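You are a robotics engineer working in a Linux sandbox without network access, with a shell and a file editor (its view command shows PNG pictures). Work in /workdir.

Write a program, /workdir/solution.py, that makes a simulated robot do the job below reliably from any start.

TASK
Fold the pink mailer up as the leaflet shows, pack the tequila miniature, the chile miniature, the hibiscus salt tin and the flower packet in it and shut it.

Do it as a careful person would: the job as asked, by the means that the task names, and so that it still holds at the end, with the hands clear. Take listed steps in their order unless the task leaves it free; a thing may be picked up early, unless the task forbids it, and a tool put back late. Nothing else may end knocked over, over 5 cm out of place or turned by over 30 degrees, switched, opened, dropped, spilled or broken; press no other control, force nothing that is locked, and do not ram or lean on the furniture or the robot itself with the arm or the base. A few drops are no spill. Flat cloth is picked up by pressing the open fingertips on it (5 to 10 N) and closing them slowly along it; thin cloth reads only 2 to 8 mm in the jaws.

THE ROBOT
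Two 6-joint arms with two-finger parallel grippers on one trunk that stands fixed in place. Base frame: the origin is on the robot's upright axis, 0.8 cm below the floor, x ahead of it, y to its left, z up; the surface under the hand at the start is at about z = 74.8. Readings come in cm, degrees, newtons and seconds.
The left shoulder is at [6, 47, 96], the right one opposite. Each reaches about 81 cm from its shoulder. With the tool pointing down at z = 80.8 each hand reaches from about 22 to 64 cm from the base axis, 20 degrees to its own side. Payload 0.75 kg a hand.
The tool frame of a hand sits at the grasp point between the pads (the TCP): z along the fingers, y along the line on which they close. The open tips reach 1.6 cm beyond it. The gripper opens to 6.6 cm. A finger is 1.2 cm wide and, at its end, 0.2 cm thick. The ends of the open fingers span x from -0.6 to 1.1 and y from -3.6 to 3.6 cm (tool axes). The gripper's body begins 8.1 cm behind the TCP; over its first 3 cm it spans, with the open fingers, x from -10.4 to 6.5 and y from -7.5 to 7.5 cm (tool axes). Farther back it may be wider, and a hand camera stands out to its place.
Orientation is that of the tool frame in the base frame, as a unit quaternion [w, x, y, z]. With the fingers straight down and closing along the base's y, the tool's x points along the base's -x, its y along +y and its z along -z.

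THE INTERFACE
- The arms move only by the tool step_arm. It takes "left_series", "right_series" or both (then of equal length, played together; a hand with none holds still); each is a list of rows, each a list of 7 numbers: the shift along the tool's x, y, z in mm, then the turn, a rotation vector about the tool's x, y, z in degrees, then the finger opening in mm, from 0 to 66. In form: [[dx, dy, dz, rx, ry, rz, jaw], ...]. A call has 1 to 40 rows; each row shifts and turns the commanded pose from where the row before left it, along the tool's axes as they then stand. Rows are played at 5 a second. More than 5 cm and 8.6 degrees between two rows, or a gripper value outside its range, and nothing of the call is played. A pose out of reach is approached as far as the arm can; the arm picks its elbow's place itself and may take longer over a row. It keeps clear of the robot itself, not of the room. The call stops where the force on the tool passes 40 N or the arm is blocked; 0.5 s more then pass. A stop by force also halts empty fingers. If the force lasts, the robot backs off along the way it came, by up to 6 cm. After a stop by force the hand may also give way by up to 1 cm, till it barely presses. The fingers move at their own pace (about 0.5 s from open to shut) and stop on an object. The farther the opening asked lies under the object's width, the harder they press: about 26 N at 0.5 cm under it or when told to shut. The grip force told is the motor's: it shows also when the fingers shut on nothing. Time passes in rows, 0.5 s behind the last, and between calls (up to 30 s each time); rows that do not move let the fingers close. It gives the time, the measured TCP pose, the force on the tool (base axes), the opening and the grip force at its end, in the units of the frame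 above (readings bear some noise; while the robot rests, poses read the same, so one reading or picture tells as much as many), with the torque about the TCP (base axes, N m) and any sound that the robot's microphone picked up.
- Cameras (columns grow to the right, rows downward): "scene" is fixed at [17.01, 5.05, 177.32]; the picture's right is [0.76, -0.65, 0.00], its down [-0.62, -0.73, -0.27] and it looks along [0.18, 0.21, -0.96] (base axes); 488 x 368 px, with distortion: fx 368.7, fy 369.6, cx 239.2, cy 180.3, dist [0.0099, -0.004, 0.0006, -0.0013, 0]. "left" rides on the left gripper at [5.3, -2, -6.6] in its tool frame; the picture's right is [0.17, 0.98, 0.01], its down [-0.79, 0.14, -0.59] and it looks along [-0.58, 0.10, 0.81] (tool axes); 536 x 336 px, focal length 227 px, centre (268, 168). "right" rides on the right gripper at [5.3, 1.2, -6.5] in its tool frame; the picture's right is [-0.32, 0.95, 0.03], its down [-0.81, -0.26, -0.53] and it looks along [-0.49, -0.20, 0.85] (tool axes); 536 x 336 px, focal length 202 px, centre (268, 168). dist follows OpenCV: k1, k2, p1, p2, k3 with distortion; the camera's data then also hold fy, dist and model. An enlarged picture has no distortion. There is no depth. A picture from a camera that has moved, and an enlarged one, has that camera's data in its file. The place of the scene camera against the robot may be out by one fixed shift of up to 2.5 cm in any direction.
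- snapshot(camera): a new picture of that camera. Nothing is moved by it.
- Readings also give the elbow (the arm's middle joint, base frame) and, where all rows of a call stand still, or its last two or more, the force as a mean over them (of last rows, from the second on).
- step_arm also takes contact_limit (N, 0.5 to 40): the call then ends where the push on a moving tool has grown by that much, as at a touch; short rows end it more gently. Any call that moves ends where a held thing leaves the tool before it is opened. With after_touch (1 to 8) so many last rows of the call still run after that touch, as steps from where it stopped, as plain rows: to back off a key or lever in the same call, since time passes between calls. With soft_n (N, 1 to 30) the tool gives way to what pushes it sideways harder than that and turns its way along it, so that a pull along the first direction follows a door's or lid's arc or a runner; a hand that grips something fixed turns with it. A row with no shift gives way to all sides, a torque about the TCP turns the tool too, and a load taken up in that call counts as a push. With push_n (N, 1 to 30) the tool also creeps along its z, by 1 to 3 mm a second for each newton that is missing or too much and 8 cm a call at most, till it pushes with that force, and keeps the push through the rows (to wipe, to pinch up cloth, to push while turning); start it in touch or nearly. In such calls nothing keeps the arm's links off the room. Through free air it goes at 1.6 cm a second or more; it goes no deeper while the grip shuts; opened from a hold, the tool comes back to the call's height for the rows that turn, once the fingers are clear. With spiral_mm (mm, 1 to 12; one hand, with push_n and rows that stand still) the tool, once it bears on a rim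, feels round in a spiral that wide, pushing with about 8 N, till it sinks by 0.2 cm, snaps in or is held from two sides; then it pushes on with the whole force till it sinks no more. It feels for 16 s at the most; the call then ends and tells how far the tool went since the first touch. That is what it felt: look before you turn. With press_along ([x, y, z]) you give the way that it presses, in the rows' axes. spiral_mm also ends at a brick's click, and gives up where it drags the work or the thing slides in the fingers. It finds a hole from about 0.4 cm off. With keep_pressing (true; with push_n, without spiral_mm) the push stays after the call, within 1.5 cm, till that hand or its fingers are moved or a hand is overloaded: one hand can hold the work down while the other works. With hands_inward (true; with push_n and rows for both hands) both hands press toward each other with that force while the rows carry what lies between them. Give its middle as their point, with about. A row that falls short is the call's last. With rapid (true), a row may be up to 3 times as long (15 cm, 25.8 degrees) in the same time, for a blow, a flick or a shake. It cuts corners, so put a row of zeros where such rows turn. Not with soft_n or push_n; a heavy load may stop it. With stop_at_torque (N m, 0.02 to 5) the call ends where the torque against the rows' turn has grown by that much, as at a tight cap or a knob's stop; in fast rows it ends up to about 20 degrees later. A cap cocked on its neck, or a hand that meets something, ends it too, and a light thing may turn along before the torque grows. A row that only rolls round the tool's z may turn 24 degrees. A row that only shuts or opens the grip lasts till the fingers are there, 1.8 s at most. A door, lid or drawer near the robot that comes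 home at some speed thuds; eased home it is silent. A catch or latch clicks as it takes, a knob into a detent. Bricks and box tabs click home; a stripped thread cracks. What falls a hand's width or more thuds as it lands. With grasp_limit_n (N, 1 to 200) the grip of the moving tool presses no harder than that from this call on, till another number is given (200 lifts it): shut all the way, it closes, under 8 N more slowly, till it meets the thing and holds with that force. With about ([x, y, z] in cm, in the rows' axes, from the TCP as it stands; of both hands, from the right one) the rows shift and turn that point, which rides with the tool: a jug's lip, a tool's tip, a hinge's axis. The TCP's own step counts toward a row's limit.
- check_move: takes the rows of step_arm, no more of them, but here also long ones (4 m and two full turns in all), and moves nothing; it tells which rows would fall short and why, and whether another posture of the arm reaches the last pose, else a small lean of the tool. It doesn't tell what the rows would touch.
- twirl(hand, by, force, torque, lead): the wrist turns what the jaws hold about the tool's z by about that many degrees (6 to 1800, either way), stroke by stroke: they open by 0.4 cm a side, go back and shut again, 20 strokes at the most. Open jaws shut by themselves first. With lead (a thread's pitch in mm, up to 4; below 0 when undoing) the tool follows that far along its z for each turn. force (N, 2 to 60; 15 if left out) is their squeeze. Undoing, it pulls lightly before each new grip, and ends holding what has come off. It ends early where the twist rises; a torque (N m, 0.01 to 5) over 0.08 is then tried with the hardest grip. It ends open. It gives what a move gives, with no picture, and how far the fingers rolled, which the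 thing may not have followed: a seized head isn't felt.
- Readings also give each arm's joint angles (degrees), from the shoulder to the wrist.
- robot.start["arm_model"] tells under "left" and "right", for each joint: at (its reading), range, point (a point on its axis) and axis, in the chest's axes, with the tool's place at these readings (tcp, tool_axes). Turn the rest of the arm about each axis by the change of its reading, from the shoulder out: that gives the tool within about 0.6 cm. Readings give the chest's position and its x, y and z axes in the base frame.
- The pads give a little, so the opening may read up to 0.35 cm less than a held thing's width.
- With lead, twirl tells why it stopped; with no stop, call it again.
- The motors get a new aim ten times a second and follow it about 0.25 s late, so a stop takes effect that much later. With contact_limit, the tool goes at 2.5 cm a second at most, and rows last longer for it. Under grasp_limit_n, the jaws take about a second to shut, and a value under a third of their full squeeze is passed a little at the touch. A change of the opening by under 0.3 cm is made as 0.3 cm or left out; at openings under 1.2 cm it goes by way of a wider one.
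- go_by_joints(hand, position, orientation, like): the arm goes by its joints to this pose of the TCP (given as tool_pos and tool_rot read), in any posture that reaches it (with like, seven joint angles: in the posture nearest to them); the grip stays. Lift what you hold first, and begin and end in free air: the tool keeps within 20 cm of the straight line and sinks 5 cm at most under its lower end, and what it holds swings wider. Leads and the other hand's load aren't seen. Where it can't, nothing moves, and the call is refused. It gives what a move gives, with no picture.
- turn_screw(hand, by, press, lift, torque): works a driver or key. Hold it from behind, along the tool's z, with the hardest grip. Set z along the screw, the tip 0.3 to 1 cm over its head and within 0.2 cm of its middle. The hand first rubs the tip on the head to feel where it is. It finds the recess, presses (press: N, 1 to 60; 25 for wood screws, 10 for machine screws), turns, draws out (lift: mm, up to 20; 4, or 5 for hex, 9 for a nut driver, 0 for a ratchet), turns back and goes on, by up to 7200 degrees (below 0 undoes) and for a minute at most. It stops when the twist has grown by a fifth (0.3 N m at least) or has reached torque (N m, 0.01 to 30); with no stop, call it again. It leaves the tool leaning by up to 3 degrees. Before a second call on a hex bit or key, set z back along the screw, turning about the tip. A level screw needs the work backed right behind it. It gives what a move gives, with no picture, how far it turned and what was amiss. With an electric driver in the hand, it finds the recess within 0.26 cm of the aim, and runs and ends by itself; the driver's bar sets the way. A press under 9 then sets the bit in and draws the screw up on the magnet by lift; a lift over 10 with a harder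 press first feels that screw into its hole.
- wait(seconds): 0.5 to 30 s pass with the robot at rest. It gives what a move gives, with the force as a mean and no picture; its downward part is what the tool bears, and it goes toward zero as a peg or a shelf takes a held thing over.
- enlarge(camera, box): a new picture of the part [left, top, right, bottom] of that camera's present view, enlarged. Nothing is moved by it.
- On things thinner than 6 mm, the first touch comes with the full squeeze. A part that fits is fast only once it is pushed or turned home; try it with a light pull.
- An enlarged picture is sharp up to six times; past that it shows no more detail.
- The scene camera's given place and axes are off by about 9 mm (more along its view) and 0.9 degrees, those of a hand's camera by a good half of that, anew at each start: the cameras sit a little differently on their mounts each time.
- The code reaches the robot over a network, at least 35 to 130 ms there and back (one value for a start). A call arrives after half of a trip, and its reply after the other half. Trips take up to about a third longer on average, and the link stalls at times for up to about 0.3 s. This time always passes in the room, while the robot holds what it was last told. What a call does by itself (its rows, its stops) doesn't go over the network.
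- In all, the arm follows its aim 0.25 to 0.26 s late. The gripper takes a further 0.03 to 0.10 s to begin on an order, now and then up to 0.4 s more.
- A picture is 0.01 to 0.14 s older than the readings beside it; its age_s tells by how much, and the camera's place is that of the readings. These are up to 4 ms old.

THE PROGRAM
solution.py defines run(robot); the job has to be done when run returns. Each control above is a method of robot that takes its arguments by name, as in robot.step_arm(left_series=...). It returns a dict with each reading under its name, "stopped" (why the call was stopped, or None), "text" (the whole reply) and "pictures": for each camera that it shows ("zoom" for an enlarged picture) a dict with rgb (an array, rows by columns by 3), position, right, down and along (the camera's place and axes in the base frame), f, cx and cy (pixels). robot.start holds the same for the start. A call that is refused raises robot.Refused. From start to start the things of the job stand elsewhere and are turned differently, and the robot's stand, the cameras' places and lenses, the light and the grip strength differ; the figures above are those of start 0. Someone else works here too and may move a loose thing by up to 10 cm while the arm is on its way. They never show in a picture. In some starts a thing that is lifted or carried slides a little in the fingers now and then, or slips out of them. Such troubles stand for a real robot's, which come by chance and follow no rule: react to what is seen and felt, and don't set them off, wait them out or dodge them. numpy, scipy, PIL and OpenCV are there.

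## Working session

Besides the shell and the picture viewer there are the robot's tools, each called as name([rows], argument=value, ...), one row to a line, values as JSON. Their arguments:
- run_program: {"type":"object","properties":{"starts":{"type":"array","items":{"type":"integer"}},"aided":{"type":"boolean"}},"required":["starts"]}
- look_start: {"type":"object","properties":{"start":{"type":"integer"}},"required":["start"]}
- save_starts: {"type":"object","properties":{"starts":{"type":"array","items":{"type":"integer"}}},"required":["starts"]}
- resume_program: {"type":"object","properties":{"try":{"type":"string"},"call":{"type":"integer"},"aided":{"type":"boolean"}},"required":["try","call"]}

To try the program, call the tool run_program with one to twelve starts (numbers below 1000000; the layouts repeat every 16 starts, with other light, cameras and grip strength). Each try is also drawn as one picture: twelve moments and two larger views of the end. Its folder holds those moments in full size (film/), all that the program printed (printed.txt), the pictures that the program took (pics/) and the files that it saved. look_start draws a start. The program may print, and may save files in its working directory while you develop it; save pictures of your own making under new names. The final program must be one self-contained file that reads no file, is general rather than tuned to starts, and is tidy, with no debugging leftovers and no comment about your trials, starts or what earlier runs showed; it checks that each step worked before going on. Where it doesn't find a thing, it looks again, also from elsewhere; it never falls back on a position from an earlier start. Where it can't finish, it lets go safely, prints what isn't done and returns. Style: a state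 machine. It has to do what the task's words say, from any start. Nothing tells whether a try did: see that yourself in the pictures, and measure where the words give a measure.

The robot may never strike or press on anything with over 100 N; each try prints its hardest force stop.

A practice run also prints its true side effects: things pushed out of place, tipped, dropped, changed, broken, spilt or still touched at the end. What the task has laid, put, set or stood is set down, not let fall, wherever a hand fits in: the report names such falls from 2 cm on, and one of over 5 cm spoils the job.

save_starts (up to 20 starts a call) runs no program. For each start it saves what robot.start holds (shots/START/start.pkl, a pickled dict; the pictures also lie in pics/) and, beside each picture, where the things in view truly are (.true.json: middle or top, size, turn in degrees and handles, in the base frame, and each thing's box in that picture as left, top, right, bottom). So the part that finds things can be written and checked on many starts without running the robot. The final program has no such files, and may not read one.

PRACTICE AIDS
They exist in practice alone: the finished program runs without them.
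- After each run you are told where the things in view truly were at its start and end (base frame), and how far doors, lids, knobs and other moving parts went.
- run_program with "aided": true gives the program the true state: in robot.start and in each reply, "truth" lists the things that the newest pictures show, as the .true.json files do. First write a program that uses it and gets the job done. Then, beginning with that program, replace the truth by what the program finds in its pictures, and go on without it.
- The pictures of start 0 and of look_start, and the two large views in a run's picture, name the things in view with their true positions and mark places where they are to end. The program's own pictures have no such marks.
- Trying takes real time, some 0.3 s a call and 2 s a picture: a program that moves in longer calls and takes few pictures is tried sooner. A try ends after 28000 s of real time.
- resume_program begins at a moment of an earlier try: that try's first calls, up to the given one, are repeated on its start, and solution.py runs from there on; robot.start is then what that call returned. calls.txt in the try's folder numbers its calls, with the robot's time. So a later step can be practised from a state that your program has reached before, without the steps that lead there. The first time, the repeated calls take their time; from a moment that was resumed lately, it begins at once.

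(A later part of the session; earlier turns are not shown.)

```bash
cd /workdir && sed -n '/^def edge_offsets/,$p' src/36_track.py && grep -n "self.look(" src/50_job.py | awk '{$1=$1};1' | cut -c1-150
```

```text
def edge_offsets(view, at, normal, shading, spread):
    """How far along their normals the edges are seen from where they are expected, and how sure that is."""
    ticks = np.arange(-15, 16) * np.maximum(spread / 4, 0.5)[:, None]
    probes = at[:, None] + ticks[..., None] * normal[:, None]
    rgb, tone = sample(view.image, probes), sample(view.tones, probes)
    red, inner, outer = rgb[..., 0] - rgb[..., 1], tone[:, :-7, 1], np.minimum(tone[:, 7:, 1], tone[:, 5:-2, 1])
    ending = (-np.diff(red)[:, 3:-3] / (abs(red[:, :-7] - red[:, 7:]) + SOFT)
              * ramp(inner, *G1) * ramp(inner - outer, *G2) * ramp(outer, *G3) * ramp(tone[:, :-7, 0], *G4))
    dimming = -np.diff(tone[..., 0])[:, 3:-3] * SHADE * ramp(np.minimum(inner, outer), 0.3, 0.42) * (shading * (spread < SHADE_MAX))[:, None]
    ticks = (ticks[:, 3:-4] + ticks[:, 4:-3]) / 2
    clear = sample(view.clear, probes[:, 4:-3])
    mass = np.maximum(np.where(shading[:, None] == 0, ending, dimming) - 0.02, 0) * clear * np.exp(-0.5 * (ticks / spread[:, None]) ** 2)
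    total = mass.sum(1) + 1e-9
    return (mass * ticks).sum(1) / total, total ** 2 / (total ** 2 + FLOOR ** 2)


def fit_mailer(views, guess, doubt, expected, leeway):
    """Fit the mailer to the edges in the views, from a guess that may be off by doubt; its state should be within leeway of expected.

    Gives the merit of the fit, the share of its edges that were found, and the mailer."""
    spread, doubt = (np.r_[sizes, np.tile(VIEW_ERROR, len(views))] for sizes in (leeway, doubt))
    state, errors, doubt = guess.state, np.zeros((len(views), 6)), np.diag(doubt ** 2)
    for _ in range(ROUNDS):
        box, found = guess.posed(state), [[0]]
        strain = np.r_[wrap(expected - state), -errors.ravel()] / spread
        stiffness = 1 / (1 + strain ** 2 / 9)
        information, pull = np.diag(stiffness / spread ** 2), stiffness * strain / spread
        for i, view in enumerate(views):
            points, panels, across, shading = visible_edges(view, box)
            if len(points):
                at, normal, by_state, by_error = edge_slopes(view, box, points, panels, across)
                J = np.c_[by_state, np.kron(np.eye(len(views))[i], by_error)]
                noise = np.hypot(1, NOISE * norm(by_error[:, :3], axis=1))
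                unsure = np.sqrt(((J @ doubt) * J).sum(1) + noise ** 2)
                miss, trust = edge_offsets(view, at + normal * (by_error @ errors[i])[:, None], normal, shading, WIDE * unsure)
                weight = trust / (POINT * noise ** 2 + COARSE * unsure ** 2)
                information += J.T * weight @ J
                pull += J.T @ (weight * miss)
                found.append(trust / (1 + (miss / noise / TIGHT) ** 2))
                if DEBUG is not None: DEBUG[i] = at + normal * (by_error @ errors[i])[:, None], normal, miss, trust, shading
        step = np.linalg.solve(information + DAMP * inv(doubt), pull)
        state, errors = state + step[:len(state)], errors + step[len(state):].reshape(-1, 6)
        doubt = KEEP * doubt + (1 - KEEP) * inv(information + inv(doubt))
    found = np.concatenate(found)
    merit = (found - PENALTY).sum() + REGION * sum(view.cover(box) for view in views) - np.minimum(PRIOR * np.log1p(strain ** 2 / 9), CAP).sum()
    return merit, found.mean(), guess.posed(state)


def search_mailer(views, box):
    """The mailer moved to where its faces best cover what is pink."""
    flat = lattice(np.arange(-22, 23, 2.2), np.arange(-11, 29, 2.2), 0).reshape(-1, 3)
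    points = np.vstack([apply(inv(box.place) @ box.frames[name], flat[panel.beside(flat) < 0]) for name, panel in PANELS.items()])
    shifts = lattice(*[np.arange(-15, 16.0)] * 2, 0).reshape(-1, 1, 3)

    def best(turn):
        place = box.place @ flat_pose(0, 0, 0, turn)
        cover = sum(sample(view.signs, view.pixels(apply(place, points) + shifts)).sum(1) for view in views)
        return cover.max(), turn, shifted(place, shifts[cover.argmax(), 0])

    return box.moved(max(map(best, range(-60, 61, 5)))[2])


def track_mailer(views, box, leeway, loose):
    """The share of the mailer's edges that were found, and the mailer as it is; the loose creases may be bent by any angle."""
    def best(fits, guesses, most):
        return max(fits + [fit_mailer(views, guess, np.minimum(leeway, most), box.state, leeway) for guess in guesses], key=lambda fit: fit[0])

    for view in views:
        view.focus(box)
    near = np.r_[0.2, 0.2, 0.6, np.full(len(NAMES) - 1, NEAR)]
    fit = best([best([], [box], near)], [box], 99)
    if fit[1] < LOST:
        fit = best([fit], [search_mailer(views, box)], 99)
    for name in loose:
        fit = best([fit], [fit[2].bent({name: angle}) for angle in range(0, 150, 3 * NEAR)], near)
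    return fit


REGION=.4; CAP=10; TIGHT=1.5; DAMP=.1; PENALTY=.35; PRIOR=9; NEAR=4; LOST=.5; SOFT=5; G1=(.15,.45); G2=(.06,.18); G3=(.6,.45); G4=(-.8,-.5); SHADE=6; SHADE_MAX=8; FLOOR=.25; VIEW_ERROR=(.1,.1,.1,.3,.3,.3); ROUNDS=9; NOISE=.05; WIDE=1.5; POINT=2; COARSE=1; KEEP=.35; DEBUG=None
36: self.look(slack=4)
46: self.look(bend)
83: self.look()
149: self.look()
166: self.look()
177: self.look()
193: self.look()
199: self.look({'front wall': 135})
205: self.look({'front wall': 148})
223: self.look()
226: self.look({'back wall': 39, 'lid': 13})
234: self.look({'back wall': 82, 'lid': -3})
238: self.look({'front wall': 90})
246: self.look()
252: self.look()
277: self.look({name: 88})
287: self.look({'back wall': 90})
293: self.look()
301: self.look({'front wall': 90})
305: self.look({'front wall': 89})
339: self.look({outer: 33, top: 25, inner: 25})
345: self.look({outer: 90, top: 62, inner: 28, **dict.fromkeys(self.names('front ear', 'back ear'), 90)})
371: self.look({top: 80, inner: 99, 'front wall': 89, 'back wall': 90})
376: self.look({top: 82, inner: 97})
390: self.look()
401: self.look()
421: self.look()
443: self.look()
446: self.look({'lid': 48, **dict.fromkeys(names, 90)})
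466: self.look()
476: self.look()
481: self.look({'lid': 66})
487: self.look({'lid': 54, 'tuck flap': 55})
509: self.look({'lid': 74, 'tuck flap': 101})
519: self.look({'lid': 90})
549: self.look(slack=5)
551: self.look(slack=5)
```

```bash
cd /workdir && ls && wc -l src/* dev/hooks.py dev/common.py dev/x30.py && cat mk.sh && cat dev/common.py dev/x30.py
```

```text
__pycache__
dev
dry.py
dryall.sh
mk.sh
old
out.sh
outs.sh
pics
runs
sheet.py
shots
solution.py
src
start0
v
   161 src/10_geometry.py
   213 src/20_arms.py
   107 src/25_mailer.py
   172 src/30_blank.py
    88 src/31_view.py
    61 src/32_room.py
   104 src/34_items.py
   157 src/36_track.py
   211 src/40_hands.py
   115 src/42_sight.py
   182 src/44_porter.py
   578 src/50_job.py
    90 dev/hooks.py
    17 dev/common.py
     1 dev/x30.py
  2257 total
#!/bin/bash
# mk.sh experiment.py [run call]
cd /workdir; { cat src/*.py dev/hooks.py dev/common.py dev/$1; if [ -n "$2" ]; then echo "RESUME='$(ls -d /workdir/runs/$2 /workdir/runs/$2* 2>/dev/null | head -1)/ck_$3.pkl'"; else echo "RESUME=None"; fi; } > solution.py; python3 -m py_compile solution.py
def look(j,angles={},slack=1):
    j.box=j.box.bent(angles)
    if DRY: return
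    import sys; f=sys._getframe(1); tag=f'{f.f_code.co_name}'
    j.robot.tag=tag; fresh={}; n0=len(LOG)
    j.scene_picture(j.box.corners()); fresh.update(j.robot.fresh)
    for a in j.arms: j.picture(a.hand); fresh.update(j.robot.fresh)
    j.robot.fresh=fresh; j.robot.tag=''; T=true_box(fresh)
    if not hasattr(j,'bridge'): j.bridge=j.box.place@inv(T)
    was=j.box; j.box=j.box.moved(j.bridge@T).bent({n:t['now'] for n,t in fresh.items() if 'now' in t})
    for e in LOG[n0:]: e.update(look=n0,moved=dict(angles),slack=slack,true=(j.box.place,dict(j.box.angles)),known=[n for n,t in fresh.items() if 'now' in t])
    ch=' '.join(f"{short(n)}={v:.0f}" for n,v in j.box.angles.items() if n in angles or abs(v-was.angles[n])>=2)
    note(f'[{j.robot.n}] {tag}:',ch,'|',untwist(inv(was.place)@j.box.place)[[0,1,5]].round(1))
Job.look=look
STOP=None; TRIES=2
def experiment(j,name):
    j.work(globals().get('FIRST') or name)
FIRST=None
```

```bash
cd /workdir && cat src/36_track.py
```

```text
# ---------------------------------------------------------------- following the mailer through its folds

NAMES = list(PANELS)
PARENTS = np.array([NAMES.index(panel.parent or 'floor') for panel in PANELS.values()])
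CARRIED_BY = np.linalg.matrix_power(np.eye(len(NAMES)) + np.eye(len(NAMES))[PARENTS], 3) > 0


def panel_borders():
    """Points on the cut edges and creases of the flat blank: place, outward normal, panel, and whether it is a crease."""
    borders = []
    for i, panel in enumerate(PANELS.values()):
        for point, normal in zip(*rim([panel.corners], 0.6)):
            crease = i > 0 and abs((point - panel.pivot) @ panel.way) < 0.01
            if crease or min(other.beside(point + 0.05 * normal) for other in PANELS.values() if other is not panel) > 0:
                borders.append((point - CARD / 2 * Z, normal, i, crease))
    return [np.array(column) for column in zip(*borders)]


BORDER, BORDER_NORMALS, BORDER_PANELS, CREASED = panel_borders()


def first_hits(box, origin, points):
    """The panel that each ray through a point meets first, or -1, and how far beyond the point that is."""
    start, local = box.local(origin[None]), box.local(points)
    level = np.where(start[..., 2] > 0, 0, -CARD)
    reach = (level - start[..., 2]) / (local[..., 2] - start[..., 2] + 1e-9)
    hits = start + (local - start) * reach[..., None]
    reach[(reach < 0) | (np.array([panel.beside(p) for panel, p in zip(PANELS.values(), hits)]) > 0)] = np.inf
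    return np.where(np.isinf(reach.min(0)), -1, reach.argmin(0)), (reach.min(0) - 1) * norm(points - origin, axis=1)


def visible_edges(view, box):
    """The border points that the view should show, their panels, the way across each in the picture, and what changes there.

    That is 0 where the pink ends, and 1 or -1 where it gets darker or lighter."""
    frames = np.array(list(box.frames.values()))
    upper = np.sign(box.local(view.origin[None])[:, 0, 2] + CARD / 2)
    facing = frames[:, :3, 2] * upper[:, None]
    own, parent, F = BORDER_PANELS, PARENTS[BORDER_PANELS], frames[BORDER_PANELS]
    points, outward = (np.einsum('nij,nj->ni', F[:, :3, :3], v) for v in (BORDER, BORDER_NORMALS))
    rays = points + F[:, :3, 3] - view.origin
    pixel = norm(rays, axis=1)[:, None] / view.picture['f']
    across = np.cross(np.cross(F[:, :3, 2], outward), rays)
    across *= (np.sign((across * outward).sum(1)) / norm(across, axis=1))[:, None]
    mitre = (facing[own] + facing[parent]) / np.maximum(1 + (facing[own] * facing[parent]).sum(1), 0.5)[:, None]
    skin = np.where(CREASED[:, None], np.where((upper[own] == upper[parent])[:, None], mitre, across), facing[own])
    points = view.origin + rays + CARD / 2 * skin
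    before, ahead = first_hits(box, view.origin, points - 2 * pixel * across)
    behind, beyond = first_hits(box, view.origin, points + 2 * pixel * across)
    cut = ~CREASED & (-CARD * (facing[own] * across).sum(1) > 1.5 * pixel[:, 0])
    ends = (behind < 0) | (cut & (beyond > 0.2))
    shading = np.where(ends, 0, np.round(np.clip(facing[own, 2], 0, 1) - np.clip(facing[behind, 2], 0, 1)))
    kept = (before == own) & (beyond > -0.6) & (ends | (shading != 0)) & (apply(view.inverse, points)[:, 2] > 1.5)
    kept &= sample(view.clear, view.pixels(points)[None])[0] > 0
    return points[kept], own[kept], across[kept], shading[kept]


def edge_slopes(view, box, points, panels, across):
    """Where edge points show, their normals there, and how far they move along these with the mailer's pose, its folds and the view's errors."""
    at = view.pixels(points)
    lens = np.stack([view.pixels(points + 0.01 * axis) - at for axis in (X, Y, Z)], 2) / 0.01
    along = np.einsum('nij,nj->ni', lens, np.cross(across, points - view.origin))
    normal = along[:, ::-1] * [1, -1] / norm(along, axis=1)[:, None]
    slope = np.einsum('ni,nij->nj', normal, lens)
    sign = np.sign((slope * across).sum(1))[:, None]

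    def turning(axis, pivot):
        return np.radians(np.cross(axis, points - pivot) * slope).sum(1)

    middle = box.place[:3, 3]
    folds = [turning(box.frames[name][:3, :3] @ panel.axis, apply(box.frames[name], panel.pivot)) for name, panel in PANELS.items()]
    centre = view.origin if norm(view.origin - middle) < 60 else middle
    return at, sign * normal, sign * np.c_[slope[:, :2], turning(Z, middle), (np.transpose(folds) * CARRIED_BY[panels])[:, 1:]], \
        sign * np.c_[slope, np.transpose([turning(axis, centre) for axis in (X, Y, Z)])]


def edge_offsets(view, at, normal, shading, spread):
    """How far along their normals the edges are seen from where they are expected, and how sure that is."""
    ticks = np.arange(-15, 16) * np.maximum(spread / 4, 0.5)[:, None]
    probes = at[:, None] + ticks[..., None] * normal[:, None]
    rgb, tone = sample(view.image, probes), sample(view.tones, probes)
    red, inner, outer = rgb[..., 0] - rgb[..., 1], tone[:, :-7, 1], np.minimum(tone[:, 7:, 1], tone[:, 5:-2, 1])
    ending = (-np.diff(red)[:, 3:-3] / (abs(red[:, :-7] - red[:, 7:]) + SOFT)
              * ramp(inner, *G1) * ramp(inner - outer, *G2) * ramp(outer, *G3) * ramp(tone[:, :-7, 0], *G4))
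    dimming = -np.diff(tone[..., 0])[:, 3:-3] * SHADE * ramp(np.minimum(inner, outer), 0.3, 0.42) * (shading * (spread < SHADE_MAX))[:, None]
    ticks = (ticks[:, 3:-4] + ticks[:, 4:-3]) / 2
    clear = sample(view.clear, probes[:, 4:-3])
    mass = np.maximum(np.where(shading[:, None] == 0, ending, dimming) - 0.02, 0) * clear * np.exp(-0.5 * (ticks / spread[:, None]) ** 2)
    total = mass.sum(1) + 1e-9
    return (mass * ticks).sum(1) / total, total ** 2 / (total ** 2 + FLOOR ** 2)


def fit_mailer(views, guess, doubt, expected, leeway):
    """Fit the mailer to the edges in the views, from a guess that may be off by doubt; its state should be within leeway of expected.

    Gives the merit of the fit, the share of its edges that were found, and the mailer."""
    spread, doubt = (np.r_[sizes, np.tile(VIEW_ERROR, len(views))] for sizes in (leeway, doubt))
    state, errors, doubt = guess.state, np.zeros((len(views), 6)), np.diag(doubt ** 2)
    for _ in range(ROUNDS):
        box, found = guess.posed(state), [[0]]
        strain = np.r_[wrap(expected - state), -errors.ravel()] / spread
        stiffness = 1 / (1 + strain ** 2 / 9)
        information, pull = np.diag(stiffness / spread ** 2), stiffness * strain / spread
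        for i, view in enumerate(views):
            points, panels, across, shading = visible_edges(view, box)
            if len(points):
                at, normal, by_state, by_error = edge_slopes(view, box, points, panels, across)
                J = np.c_[by_state, np.kron(np.eye(len(views))[i], by_error)]
                noise = np.hypot(1, NOISE * norm(by_error[:, :3], axis=1))
                unsure = np.sqrt(((J @ doubt) * J).sum(1) + noise ** 2)
                miss, trust = edge_offsets(view, at + normal * (by_error @ errors[i])[:, None], normal, shading, WIDE * unsure)
                weight = trust / (POINT * noise ** 2 + COARSE * unsure ** 2)
                information += J.T * weight @ J
                pull += J.T @ (weight * miss)
                found.append(trust / (1 + (miss / noise / TIGHT) ** 2))
                if DEBUG is not None: DEBUG[i] = at + normal * (by_error @ errors[i])[:, None], normal, miss, trust, shading
        step = np.linalg.solve(information + DAMP * inv(doubt), pull)
        state, errors = state + step[:len(state)], errors + step[len(state):].reshape(-1, 6)
        doubt = KEEP * doubt + (1 - KEEP) * inv(information + inv(doubt))
    found = np.concatenate(found)
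    merit = (found - PENALTY).sum() + REGION * sum(view.cover(box) for view in views) - np.minimum(PRIOR * np.log1p(strain ** 2 / 9), CAP).sum()
    return merit, found.mean(), guess.posed(state)


def search_mailer(views, box):
    """The mailer moved to where its faces best cover what is pink."""
    flat = lattice(np.arange(-22, 23, 2.2), np.arange(-11, 29, 2.2), 0).reshape(-1, 3)
    points = np.vstack([apply(inv(box.place) @ box.frames[name], flat[panel.beside(flat) < 0]) for name, panel in PANELS.items()])
    shifts = lattice(*[np.arange(-15, 16.0)] * 2, 0).reshape(-1, 1, 3)

    def best(turn):
        place = box.place @ flat_pose(0, 0, 0, turn)
        cover = sum(sample(view.signs, view.pixels(apply(place, points) + shifts)).sum(1) for view in views)
        return cover.max(), turn, shifted(place, shifts[cover.argmax(), 0])

    return box.moved(max(map(best, range(-60, 61, 5)))[2])


def track_mailer(views, box, leeway, loose):
    """The share of the mailer's edges that were found, and the mailer as it is; the loose creases may be bent by any angle."""
    def best(fits, guesses, most):
        return max(fits + [fit_mailer(views, guess, np.minimum(leeway, most), box.state, leeway) for guess in guesses], key=lambda fit: fit[0])

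    for view in views:
        view.focus(box)
    near = np.r_[0.2, 0.2, 0.6, np.full(len(NAMES) - 1, NEAR)]
    fit = best([best([], [box], near)], [box], 99)
    if fit[1] < LOST:
        fit = best([fit], [search_mailer(views, box)], 99)
    for name in loose:
        fit = best([fit], [fit[2].bent({name: angle}) for angle in range(0, 150, 3 * NEAR)], near)
    return fit


REGION=.4; CAP=10; TIGHT=1.5; DAMP=.1; PENALTY=.35; PRIOR=9; NEAR=4; LOST=.5; SOFT=5; G1=(.15,.45); G2=(.06,.18); G3=(.6,.45); G4=(-.8,-.5); SHADE=6; SHADE_MAX=8; FLOOR=.25; VIEW_ERROR=(.1,.1,.1,.3,.3,.3); ROUNDS=9; NOISE=.05; WIDE=1.5; POINT=2; COARSE=1; KEEP=.35; DEBUG=None
```

```bash
cd /workdir && sed -n 1,420p src/50_job.py
```

```text
# ---------------------------------------------------------------- the job

class Job(Porter):
    """The state machine: each state does one step, checks it and names the next."""

    def choose_spots(self):
        """Where the mailer lies while its front and back walls are raised, while its sides are folded, and while it is packed."""
        end = self.room.right + 34 * sin(self.room.turn)
        self.wall_spot, self.side_spot, self.pack_spot = (
            flat_pose(x, y, self.table + CARD, yaw) for x, y, yaw in ((35, 8, -12), (35, np.clip(end + 35.5, 8.5, 12.5), -90), (36.5, 6, -90)))

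    def blank_way(self):
        """Poses of the flat blank on its way to its spot, between the trunk and the leaflet."""
        middle, end, way = pose(5.5 * Y), self.wall_spot, []
        for T in glide(self.box.place @ middle, end @ middle, yaw_between(self.box.place, end), 25)[1:]:
            T = T @ inv(middle)
            T = shifted(T, max(0, 10 - apply(T, RIM)[:, 0].min()) * X)
            way.append(max((shifted(T, -back * X) for back in np.arange(0, 6, 0.25)), key=lambda S: min(1, self.room.distances(apply(S, RIM)).min())))
        return way

    def busy_points(self):
        """Points of the table that the mailer or the hands will pass over."""
        A, B = self.wall_spot, self.side_spot
        flaps = RIM[abs(RIM[:, 1]) < 7]
        points = [apply(T, RIM[::2]) for T in self.blank_way()] + [apply(T, flaps) for T in glide(A, B, yaw_between(A, B))]
        points.append(apply(A, lattice((-3, 0, 3), (-15, -13, 31, 33), 0).reshape(-1, 3)))
        points.append(apply(B, lattice(np.r_[-33:-22:2, 23:34:2], (-5, -2.5, 0, 2), 0).reshape(-1, 3)))
        return np.vstack(points) - CARD * Z

    def haul(self, arm, way, lift=0, press=0):
        G = inv(self.box.place) @ arm.aim
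        self.move(arm, *[shifted(T, lift * Z) @ G for T in way], step=1.2, turn=4, push=-press * Z)
        self.box = self.box.moved(way[-1])
        self.look(slack=4)

    def raise_edge(self, arm, panel, edge, height, bend, *scoop):
        """Scoop a panel until its edge stays so high that a fingertip fits under it."""
        crease, length, azimuth, roll, angle, force = scoop
        for elevation, jaw, more in ((82, 3, 0), (85, 3, 0), (80, 0, 0), (88, 3, 1), (82, 3, 2), (None, 0, 0)):
            if self.box.point(panel, *edge)[2] > height:
                return
            if elevation:
                self.scoop(arm, crease, length, (azimuth, elevation, roll), jaw, angle, force + more)
                self.look(bend)
        raise Trouble('the %s does not come up' % panel)

    def expect(self, low, high, *names):
        for name in names:
            if not low <= self.box.angles[name] <= high:
                raise Trouble('the %s stands at %.0f degrees' % (name, self.box.angles[name]))

    # -------- getting ready

    def calibrate(self):
        """Find the blank and use it to calibrate both arms and all three cameras."""
        self.items, self.room, self.tone, self.rng = things(), Room(), {}, np.random.default_rng(0)
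        self.play({arm: arm.swing(REST[arm.hand]) for arm in self.arms})
        scene = self.picture('scene')
        camera = camera_pose(scene)
        rough = camera @ fit_blank(scene, inv(camera) @ search_blank(scene, camera, 74.6))[0]
        blank, fits = flat_pose(*rough[:2, 3], 74.6, heading(rough[:3, 0])), []
        for arm in self.arms:
            self.box, self.table = Mailer(blank), blank[2, 3] - CARD
            fits += self.study_blank(arm)
            blank, misses = calibrate_arms(self.arms, fits, blank)
        note('cal', untwist(blank), misses.round(1))
        if np.median(misses) > 5:
            raise Trouble('the cameras disagree about the mailer')
        self.box, self.table, self.scene_fix = Mailer(blank), blank[2, 3] - CARD, blank @ inv(rough)
        scene = self.scene_picture(apply(blank, RIM))
        self.scene_fix = calibrate_camera(scene, self.scene_fix @ camera_pose(scene), blank)
        self.tone['scene'] = table_tone([(scene, inv(self.scene_fix @ camera_pose(scene)) @ blank)])
        return 'explore'

    def explore(self):
        views = self.look_round()
        self.room = map_room(views, self.box)
        note('room', self.room.turn, self.room.near, self.room.right, self.room.left, self.room.low[2, 0], self.room.high[2, 0])
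        self.choose_spots()
        self.locate(views)
        self.look()
        return 'clear'

    def clear(self):
        """Set aside the items that lie where the mailer will be folded, or that would be hard to take later."""
        self.locate()
        busy = self.busy_points()
        for item in sorted(self.items, key=lambda item: -item.place[0, 3]):
            if item.distances(busy).min() < 1.1 or self.room_to_pack(item, item.place) < 0.5:
                self.set_aside(item, busy)
                return 'clear'
        return 'place'

    def leave_slot(self):
        """Rock the left fingertips out of the slot while the right hand holds the blank down beside it."""
        left, right = self.arms
        self.relax(left)
        T = left.aim
        if left.opening < 0.7 and not right.duty:
            holds = [(x, y, 0, azimuth - heading(self.box.place[:3, 0]), elevation, 0, 3)
                     for x in range(-5, 6) for y in (-3, -1, 1) for azimuth in (55, 75, 95) for elevation in (55, 42)]
            x, y, _, *attitude, jaw = max(holds, key=lambda key: 9 * min(4, self.ease(right, self.place_of(right, key)))
                                          - norm((self.place_of(right, key) - T)[:2, 3]))
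            note('  hold', x, y, attitude, self.ease(right, self.place_of(right, (x, y, 0, *attitude, jaw))))
            self.hold(right, x, y, attitude, 22, jaw)
        away = np.sign((right.aim @ pose(-11 * Z) - T)[:3, 3] @ T[:3, 0])
        for _ in range(3):
            self.grip(left, 0)
            self.move(left, *[shifted(T, up * Z) @ pose(R=rot(Y * away * lean)) for up, lean in ((0.3, 22), (0.6, 0), (1, 22), (1.6, 10))], turn=4)
            self.grip(left, 1.3)
            note('  out', left.opening, self.tip_of(left))
            if left.opening > 0.9:
                break
        else:
            raise Trouble('the fingertips stick in the slot')
        self.park(left)
        if right.duty:
            self.let_go(right)

    def place(self):
        """Slide the blank to its spot by the fingertips, spread in one of its slots."""
        left, right = self.arms
        end, way = self.wall_spot, self.blank_way()
        if right.duty:
            self.let_go(right)
        if close(self.box.place, end, 1.2, 4):
            return 'lift_lid'

        def reach(key):
            G = inv(self.box.place) @ self.place_of(left, key)
            q, count, ease = left.solve(shifted(self.box.place @ G, 2 * Z)), 0, 1
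            for T in [] if q is None else way:
                q, miss = left.chain.ik(T @ G, q)
                gaps = self.gaps(left, q, 0)
                room = min(gaps['room'].min() / 5, gaps['own arm'].min() / 5, (q[2] - 25) / 40, (160 - abs(q[5])) / 30)
                if miss > 0.05 or room < 0.1:
                    break
                count, ease = count + 1, min(ease, room)
            return count, ease

        self.park(right)
        x, y, _, *attitude, _ = key = max(((x, y, 0, 0, 90, roll, 0) for x in (9.2, -9.2) for y in (3.1, -3.1) for roll in (90, -90)), key=reach)
        note('slot', key, reach(key))
        way = way[:max(1, reach(key)[0])]
        self.go(left, (x, y, 2, *attitude, 0))
        for aside in (0, -0.1, 0.1, -0.05, 0.05, -0.2, 0.2):
            self.look()
            at = (x + aside * np.sign(x), y)
            self.trace(left, (*at, 0.9, *attitude, 0), (*at, 0.4, *attitude, 0), step=0.4)
            self.settle(left)
            self.trace(left, *[(*at, z, *attitude, 0, 0, 0, -force) for z, force in ((0.2, 0), (-0.15, 2), (-0.15, 5))], step=0.3)
            self.grip(left, 1.3)
            note('  tap', left.opening, self.tip_of(left))
            if left.opening < 0.7:
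                break
            self.let_go(left, 1)
        else:
            raise Trouble('the fingertips miss the slot')
        for leg in np.array_split(way, math.ceil(len(way) / 8)) + [way[-1:]]:
            if left.opening < 0.7 and not close(self.box.place, way[-1], 0.5, 1.5):
                self.haul(left, leg, press=2)
                note('  hauled', left.opening, self.tip_of(left))
        self.leave_slot()
        self.look()
        return 'place'

    # -------- front and back walls

    def raise_tuck_flap(self):
        self.raise_edge(self.left, 'tuck flap', (0, 29.2), 1.2, {'lid': 7}, (-1, 11.98), 17.22, 270, 90, 35, 11)

    def lift_lid(self):
        if not self.right.duty:
            self.hold(self.right, 2, -1, (85, 55, 0))
        self.look()
        self.raise_tuck_flap()
        self.let_go(self.right)
        return 'front_wall'

    @staticmethod
    def front_key(angle, force=0, press=0):
        return (*behind((0, -5.9), 90, 6.18, 4.8, angle, 69, 0.6), 90, np.interp(angle, (70, 135), (50, 32)), 0, 6,
                0, force * sin(angle), force * cos(angle) - press)

    def front_wall(self):
        """Bend the front wall well past upright and keep it there, which also holds the blank."""
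        left, right = self.arms
        self.go(right, (3, -14, 4, 90, 80, 90, 3))
        if not left.duty:
            self.hold(left, -2, -0.5, (285, 48, 0), 22, brace=5)
        self.look()
        self.raise_edge(right, 'front wall', (3, -12.08), 1.5, {'front wall': 20}, (3, -5.9), 6.18, 90, 90, 55, 15)
        rest = self.box.angles['front wall']
        keys = np.array([self.front_key(a, min(4, (a - rest) / 6)) for a in span(max(rest, 19), 135, 10)])
        self.go(right, offset(keys[0], 0, -1.2, 1))
        self.trace(right, offset(keys[0], 0, -1.2, 0), *keys, self.front_key(136, 5, 9))
        self.look({'front wall': 135})
        self.expect(115, 180, 'front wall')
        self.let_go(left)
        self.trace(left, (-1, 4, 6, 285, 48, 0, 6))
        self.trace(right, self.front_key(136, 5, 9), self.front_key(148, 6, 9), step=0.3)
        right.stay()
        self.look({'front wall': 148})
        return 'back_wall'

    def back_wall(self):
        """Swing the lid over by its end, then bend the back wall well past upright."""
        left, right = self.arms

        def far(angle, radius=None):
            radius = radius or np.interp(angle, (0, 8, 20), (22.2, 21.8, 21))
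            return 0, 5.9 + radius * cos(angle), 0.1 + radius * sin(angle), 265, np.interp(angle, (0, 12, 90, 180), (50, 25, 25, 55)), 90, 0

        def near(angle, force=0):
            return (0, 5.9 + 8.6 * cos(angle), 8.6 * sin(angle), 265, np.interp(angle, (50, 90, 160), (20, 25, 55)), 90, 0,
                    0, -force * sin(angle), force * cos(angle))

        if self.box.angles['back wall'] < 28:
            self.raise_tuck_flap()
            self.go(left, (0, 30.8, 3, 265, 55, 90, 0))
            self.look()
            self.trace(left, far(0, 24.2), far(0))
            self.trace(left, *[far(a) for a in span(0, 115, 4)], *[far(a) for a in span(115, 40, 8)], step=2)
            self.look({'back wall': 39, 'lid': 13})
            self.expect(28, 180, 'back wall')
        rest = self.box.angles['back wall'] - 7
        self.go(left, near(rest))
        self.trace(left, *[near(a, min(2.5, (a - rest) / 20)) for a in span(rest, 120)])
        self.trace(left, *[near(a, 3) for a in span(120, 138)], near(139, 5), step=0.6)
        self.wait(20)
        self.trace(left, *[near(a) for a in span(139, 70)])
        self.look({'back wall': 82, 'lid': -3})
        self.expect(68, 110, 'back wall')
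        self.trace(right, *[self.front_key(a) for a in span(148, 65, 12)])
        right.duty = None
        self.look({'front wall': 90})
        self.park()
        return 'turn'

    def turn(self):
        """Take the mailer by its front wall to where both hands reach its sides."""
        left = self.left
        end = self.side_spot
        self.look()
        if close(self.box.place, end, 1.5, 5):
            self.worker = self.right
            return 'front_ear'
        _, y, z = self.box.point('front wall', 0, -9, -CARD / 2)
        self.pinch(left, self.place_of(left, (3, y, z, 90, self.box.angles['front wall'], -90, 0)), 3)
        self.look()
        for leg in np.array_split(glide(self.box.place, end, yaw_between(self.box.place, end)), 2):
            self.haul(left, leg, lift=0.1)
        self.unpinch(left)
        return 'turn'

    # -------- ears and side walls: first the right ones, then the left ones, while the other hand holds the mailer

    def names(self, *parts):
        return [self.worker.hand + ' ' + part for part in parts]

    def fold_ear(self, part, way, azimuths, elevation):
        """Bend an ear well past square, so that it stays inside."""
        name, = self.names(part)
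        wall = self.box.point(PANELS[name].parent, 0, 9 * way, -CARD / 2)[1]

        def key(angle, force=0):
            off = np.interp(angle, (0, 60), (0.7, 0.3))
            return (9.5 + 4 * cos(angle) + off * sin(angle), wall - way * (4 * sin(angle) - off * cos(angle)), 3,
                    np.interp(angle, (0, 70, 135), azimuths), elevation, 0, 0, -force * sin(angle), -way * force * cos(angle), 0)

        self.go(self.worker, offset(key(-18), 3, 0, 1))
        self.trace(self.worker, *[key(a, np.clip(a / 60, 0, 2)) for a in span(-18, 138, 12)])
        self.wait(15)
        self.trace(self.worker, key(138), key(110), offset(key(80), 3.5, 0, 0))
        self.look({name: 88})
        self.expect(60, 120, name)

    def steady(self):
        """Have the idle hand hold the mailer: the left one by the back wall, the right one by the finished side."""
        left, right = self.arms
        if self.worker is right and not left.duty:
            self.pinch(left, self.place_of(left, (7.5, 7, 4.2, 180, 32, 0, 0)), 6)
            self.trace(left, (7.5, 6.1, 4.2, 180, 32, 0, 0, 0, 0, -8))
            left.stay()
            self.look({'back wall': 90})
        if self.worker is left and not right.duty:
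            self.anchor(right, self.side_key(9.5, 3))
            if left.duty:
                self.unpinch(left)
                self.trace(left, (19, 5.9, 10, 180, 32, 0, 3))
            self.look()

    def front_ear(self):
        left = self.left
        if self.worker is left:
            self.steady()
        elif not left.duty:
            self.anchor(left, (4, -5.9, 2.5, 180, 70, 180, 0))
            self.look({'front wall': 90})
        self.fold_ear('front ear', -1, (185, 172, 168), 50)
        if left.duty:
            self.unpinch(left)
            self.look({'front wall': 89})
        return 'back_ear'

    def back_ear(self):
        self.steady()
        self.fold_ear('back ear', 1, (178, 170, 158), 35)
        return 'raise_side'

    @staticmethod
    def side_key(x, z, elevation=90, roll=-90, jaw=0, force=0):
        return x, -1.5, z, 180, elevation, roll, jaw, 0, 0, -force

    def roll_key(self, angle):
        """One fingertip on the inner wall, which points so far below level, and the other beside the outer wall."""
        radius, elevation = np.interp(angle, (15, 60, 72, 90), (5, 5.3, 5.2, 4.6)), np.interp(angle, (0, 35), (76, 90))
        x = 9.2 - radius * cos(angle) - 0.3 * sin(angle)
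        return self.side_key(x, 6 - radius * sin(angle) + 0.2 * cos(angle), elevation, jaw=np.interp(angle, (0, 30), (10.8, 10)) - x)

    def raise_side(self):
        """Raise the outer wall against the ears and lay the inner wall over them."""
        arm, key = self.worker, self.side_key
        outer, top, inner = self.names('outer wall', 'wall top', 'inner wall')

        def under(angle):
            radius = np.interp(angle, (0, 24), (11.2, 10.3))
            return key(9.87 + radius * cos(angle), 0.1 + radius * sin(angle), np.interp(angle, (0, 20), (55, 45)), 0)

        self.steady()
        if self.box.angles[outer] < 20:
            self.raise_edge(arm, inner, (arm.side * 22.7, 0), 1.3, {top: 8, inner: 8}, (16.1, 0), 6.6, 180, -90 * arm.side, 58, 10)
            self.go(arm, key(24.4, 2, 78, 0), -1)
            self.trace(arm, key(24.2, 0.2, 78, 0), finger=-1, step=0.5)
            self.settle(arm)
            self.trace(arm, key(24.2, 0.2, 78, 0), key(22.7, 0.15, 61, 0), *[under(a) for a in span(0, 52)], finger=-1)
            self.look({outer: 33, top: 25, inner: 25})
            self.expect(20, 90, outer)
            self.trace(arm, under(52), key(14, 7.8, 60, -35), finger=-1)
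        else:
            self.go(arm, key(18, 7.8, 60, -35), -1)
        self.trace(arm, key(14, 7.8, 60, -35), key(10, 7.4, 76, -75, 6.6), key(6, 6.9, 76, jaw=6.6), self.roll_key(0), finger=-1)
        self.look({outer: 90, top: 62, inner: 28, **dict.fromkeys(self.names('front ear', 'back ear'), 90)})
        self.expect(75, 100, outer)
        return 'roll_side'

    def roll_side(self):
        """Squeeze the inner wall against the outer one and draw it down until both tabs click into their slots."""
        arm, key = self.worker, self.side_key
        top, inner = self.names('wall top', 'inner wall')
        self.trace(arm, *[self.roll_key(a) for a in span(0, 72)], finger=-1)
        self.heard = ''
        for squeeze in (7, 5, 9, 4, 7):
            self.trace(arm, *[self.roll_key(a) for a in span(72, 90)], finger=-1)
            self.grip(arm, 0)
            note('  wall', arm.opening, self.tip_of(arm))
            shut = arm.opening < 1.3 and self.tip_of(arm)[2] < 3.5
            if shut:
                self.grip(arm, 0, grasp_limit_n=squeeze)
                self.trace(arm, key(9.6, 1.3, force=6), key(9.6, 0.8, force=7 + squeeze), step=0.1)
                note('  drag', arm.opening, self.tip_of(arm))
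            self.relax(arm)
            self.grip(arm, 2.6, grasp_limit_n=200)
            if self.heard.count('click') > 1:
                break
        if not shut:
            raise Trouble('the %s does not go down' % inner)
        self.trace(arm, key(9.5, 2, jaw=3), key(9.5, 8, jaw=3))
        self.look({top: 80, inner: 99, 'front wall': 89, 'back wall': 90})
        self.trace(arm, key(9.3, 8), key(9.3, 6.6))
        self.settle(arm)
        self.trace(arm, key(9.3, 6.3, force=3), key(9.3, 6.1, force=8), key(9.3, 6.1, force=8), key(9.3, 6.1, force=15))
        self.let_go(arm, 3)
        self.look({top: 82, inner: 97})
        note('  clicks', self.heard.count('click'))
        if self.box.point(inner, arm.side * 22.7, 0)[0] * arm.side < 8.5:
            raise Trouble('the tabs of the %s are not home' % inner)
        self.worker = self.left
        return 'front_ear' if arm is self.right else 'shift_box'

    def shift_box(self):
        self.steady()
        self.park(self.left)
        self.right.duty = None
        self.haul(self.right, [self.pack_spot], lift=0.1)
        self.unpinch(self.right)
        self.park()
        self.look()
        return 'pack'

    # -------- packing

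    def pack(self):
        """Each hand stacks the items of its side in its half of the box."""
        self.locate()
        item = next((item for item in self.items if item.stack is None), None)
        if item is None:
            self.park()
            self.look()
            return 'wings'
        arm = self.arm_for(item)
        self.park(self.other(arm))
        room, G = self.best_grasp(arm, item, item.place, PACKING_LEANS)
        note('pack', item.name, untwist(item.place)[[0, 1, 5]], room)
        if room < 0.3:
            self.set_aside(item, apply(self.box.place, lattice(np.arange(-16, 17, 2), np.arange(-16, 17, 2), -CARD).reshape(-1, 3)))
            return 'pack'
        level = sum(other.HEIGHT for other in self.items if other.stack == arm.side)
        yaw = 90 - heading(G[:3, 0])
        G = self.take_up(arm, item, G)

        def at(x, y, z):
            return self.box.place @ flat_pose(arm.side * x, y, z, yaw)

        rows = self.ferry(arm, item, G, at(17.5, -3, -CARD), [at(16, -3, 5), at(13, -3, 7.2), at(4, -2, 7.2), at(3.1, -0.8, 6.6), at(3.1, 0.1, level + 0.8)])
        self.set_down(arm, item, G, rows, at(3.1, 0.1, level), arm.opening + 0.7)
        item.stack = arm.side
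        self.move(arm, shifted(arm.aim, self.box.place[:3, :3] @ (0, -2, 9 - level)))
```

```bash
cd /workdir && sed -n 420,580p src/50_job.py
```

```text
        self.move(arm, shifted(arm.aim, self.box.place[:3, :3] @ (0, -2, 9 - level)))
        self.look()
        return 'pack'

    # -------- the lid

    def wings(self):
        """Twist both wings square and lower the lid until they are inside the walls."""
        def grip(arm, lid, wing):
            name = arm.hand + ' lid wing'
            return self.on_panel(arm, name, {'lid': lid, name: wing}, (12.3, 19.2, -0.15), (-sin(12), -cos(12), 0), (cos(12), -sin(12), 0))

        lid, names = self.box.angles['lid'], [hand + ' lid wing' for hand in HANDS]
        rest = {arm: self.box.angles[name] for arm, name in zip(self.arms, names)}
        if lid > 35 and min(rest.values()) > 80:
            return 'tuck'
        for arm in self.arms:
            self.travel(arm, grip(arm, lid, rest[arm]) @ pose(-5 * Z), 4)
        self.play({arm: arm.line([grip(arm, lid, rest[arm])]) for arm in self.arms})
        self.play({arm: [(arm.goal, 0, FREE)] * 2 for arm in self.arms})
        note('  wings', [arm.opening for arm in self.arms])
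        if min(arm.opening for arm in self.arms) < 0.08:
            raise Trouble('a hand has missed its wing')
        self.look()
        marks = {arm: [*np.linspace((lid, rest[arm]), (10, 94), 17), *np.linspace((14, 94), (46, 94), 9), (48, 90)] for arm in self.arms}
        self.play({arm: arm.line([grip(arm, *mark) for mark in marks[arm]], 0, 3, 8, push=-1.5 * Z) for arm in self.arms})
        self.look({'lid': 48, **dict.fromkeys(names, 90)})
        self.expect(80, 110, *names)
        return 'tuck'

    def leave_wing(self, arm):
        if arm.jaw == 0 and arm.opening > 0.08:
            self.unpinch(arm, 1.3, 3.5)
            self.move(arm, shifted(arm.aim, self.box.place[:3, :3] @ (8 * arm.side, 0, 3)))

    def hold_hinge(self):
        """The right hand holds the box down by the lid's hinge."""
        def key(z, force=0):
            return 3.5, 5, z, 180, 50, 0, 0, -0.1 * force, -0.2 * force, -force

        if not self.right.duty:
            self.go(self.right, key(9))
            self.trace(self.right, key(7.2))
            self.settle(self.right)
            self.trace(self.right, key(6.6, 3), key(6.5, 7), key(6.5, 13))
            self.right.stay()
            self.look()

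    def tuck(self):
        """Crease the tuck flap."""
        left, right = self.arms

        def grip(lid, flap):
            return self.on_panel(left, 'tuck flap', {'lid': lid, 'tuck flap': flap}, (6.6, 26.6, -0.15), -X, Y)

        self.leave_wing(left)
        self.look()
        lid = self.box.angles['lid']
        self.pinch(left, grip(lid, self.box.angles['tuck flap']), 4)
        self.leave_wing(right)
        self.move(left, *[grip(a, 0) for a in span(lid, 66)], step=1.5)
        self.look({'lid': 66})
        self.hold_hinge()
        self.move(left, *[grip(np.interp(a, (0, 40, 100), (66, 56, 52)), a) for a in span(0, 100)], step=1.5)
        self.wait(10)
        self.grip(left, 1)
        self.move(left, grip(52, 92), grip(52, 75), grip(52, 75) @ pose(-5 * Z))
        self.look({'lid': 54, 'tuck flap': 55})
        self.expect(35, 120, 'tuck flap')
        return 'shut'

    def shut(self):
        """Lead the tuck flap in behind the front wall and press the lid home."""
        left, right = self.arms

        def flap(lid, angle, out, force, jaw, press):
            point = self.box.bent({'lid': lid, 'tuck flap': angle}).point('tuck flap', 0, 27, -0.5 - out)
            return (*point, 100, 55, -90, jaw, 0, -force * cos(lid + angle), -force * sin(lid + angle) - press)

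        def top(lid, out=0, force=0):
            return (*self.box.bent({'lid': lid}).point('lid', 0, 22.3, -0.5 - out), 100, 70, -90, 0, 0, 0, -force)

        self.hold_hinge()
        rest = self.box.angles['lid'], self.box.angles['tuck flap']
        marks = [(*rest, 0, 1, 6.4, 0), (55, 113, 0, 5, 6.4, 0), (55, 113, 0, 4, 3.7, 0), (62, 113, 0, 3, 3.7, 4), (69, 108, 0, 2, 3.7, 4)]
        self.go(left, flap(*rest, 2, 0, 6.4, 0), 1)
        for a, b in zip(marks, marks[1:]):
            self.trace(left, *[flap(*mark) for mark in np.linspace(a, b, 6)], finger=1, step=0.5)
        self.trace(left, flap(69, 102, 0, 0, 6, 0), flap(64, 102, 3, 0, 6, 0), finger=1)
        self.look({'lid': 74, 'tuck flap': 101})
        self.expect(88, 130, 'tuck flap')
        lid = self.box.angles['lid']
        self.go(left, top(lid, 2))
        self.trace(left, *[top(a, 0, 3) for a in span(lid, 90, 3)], top(90, 0, 6), top(90, 0, 12))
        self.wait(10)
        self.let_go(right)
        self.let_go(left)
        self.box = self.box.bent({'lid': 90, 'tuck flap': 90})
        self.park()
        self.look({'lid': 90})
        self.expect(86, 100, 'lid')
        return 'done'

    # -------- running and recovering

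    RETRY_FROM = {'roll_side': 'raise_side', 'tuck': 'wings', 'shut': 'wings'}

    def withdraw(self, arm):
        """Let go of whatever the hand has and take it out of the way."""
        self.relax(arm)
        if arm is self.load:
            self.unload(arm)
        if arm is self.left and arm.jaw > arm.opening + 0.4 and arm.opening < 0.7:
            return self.leave_slot()
        self.grip(arm, 0 if arm.opening < 0.08 else min(6.6, arm.opening + 1.2), grasp_limit_n=200)
        for back in (5, 2.5):
            q, miss = arm.chain.ik(arm.aim @ pose(-back * Z), arm.goal)
            if miss < 0.3:
                self.play({arm: arm.swing(q)})
                break

    def recover(self, for_good):
        """Get the hands clear, but for one that steadies the mailer, and look at it afresh."""
        for arm in sorted(self.arms, key=lambda arm: not arm.duty):
            if arm.duty and not for_good:
                self.play({arm: [arm.duty] * 2})
            elif not arm.parked:
                self.withdraw(arm)
        if 'scene' in self.tone:
            self.look(slack=5)
            self.park(*[arm for arm in self.arms if not arm.duty])
            self.look(slack=5)

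    def work(self, state='calibrate'):
        troubles = []
        for _ in range(90):
            try:
                state = getattr(self, state)()
                keep(self, state)
            except (Trouble, self.robot.Refused) as trouble:
                print('%s: %s' % (state, trouble))
                note('TROUBLE', state, trouble)
                troubles.append(state)
                if troubles.count(state) > (9 if state in ('clear', 'pack') else TRIES):
                    break
                state = self.RETRY_FROM.get(state, state)
                self.try_to_recover(False)
            if state in ('done', STOP):
                return
        self.try_to_recover(True)
        print('Not done: the step "%s" and those after it.' % state)

    def try_to_recover(self, for_good):
        for _ in range(3):
            try:
                return self.recover(for_good)
            except (Trouble, self.robot.Refused) as trouble:
                print('recovering: %s' % trouble)
                note('TROUBLE recovering', trouble)
```

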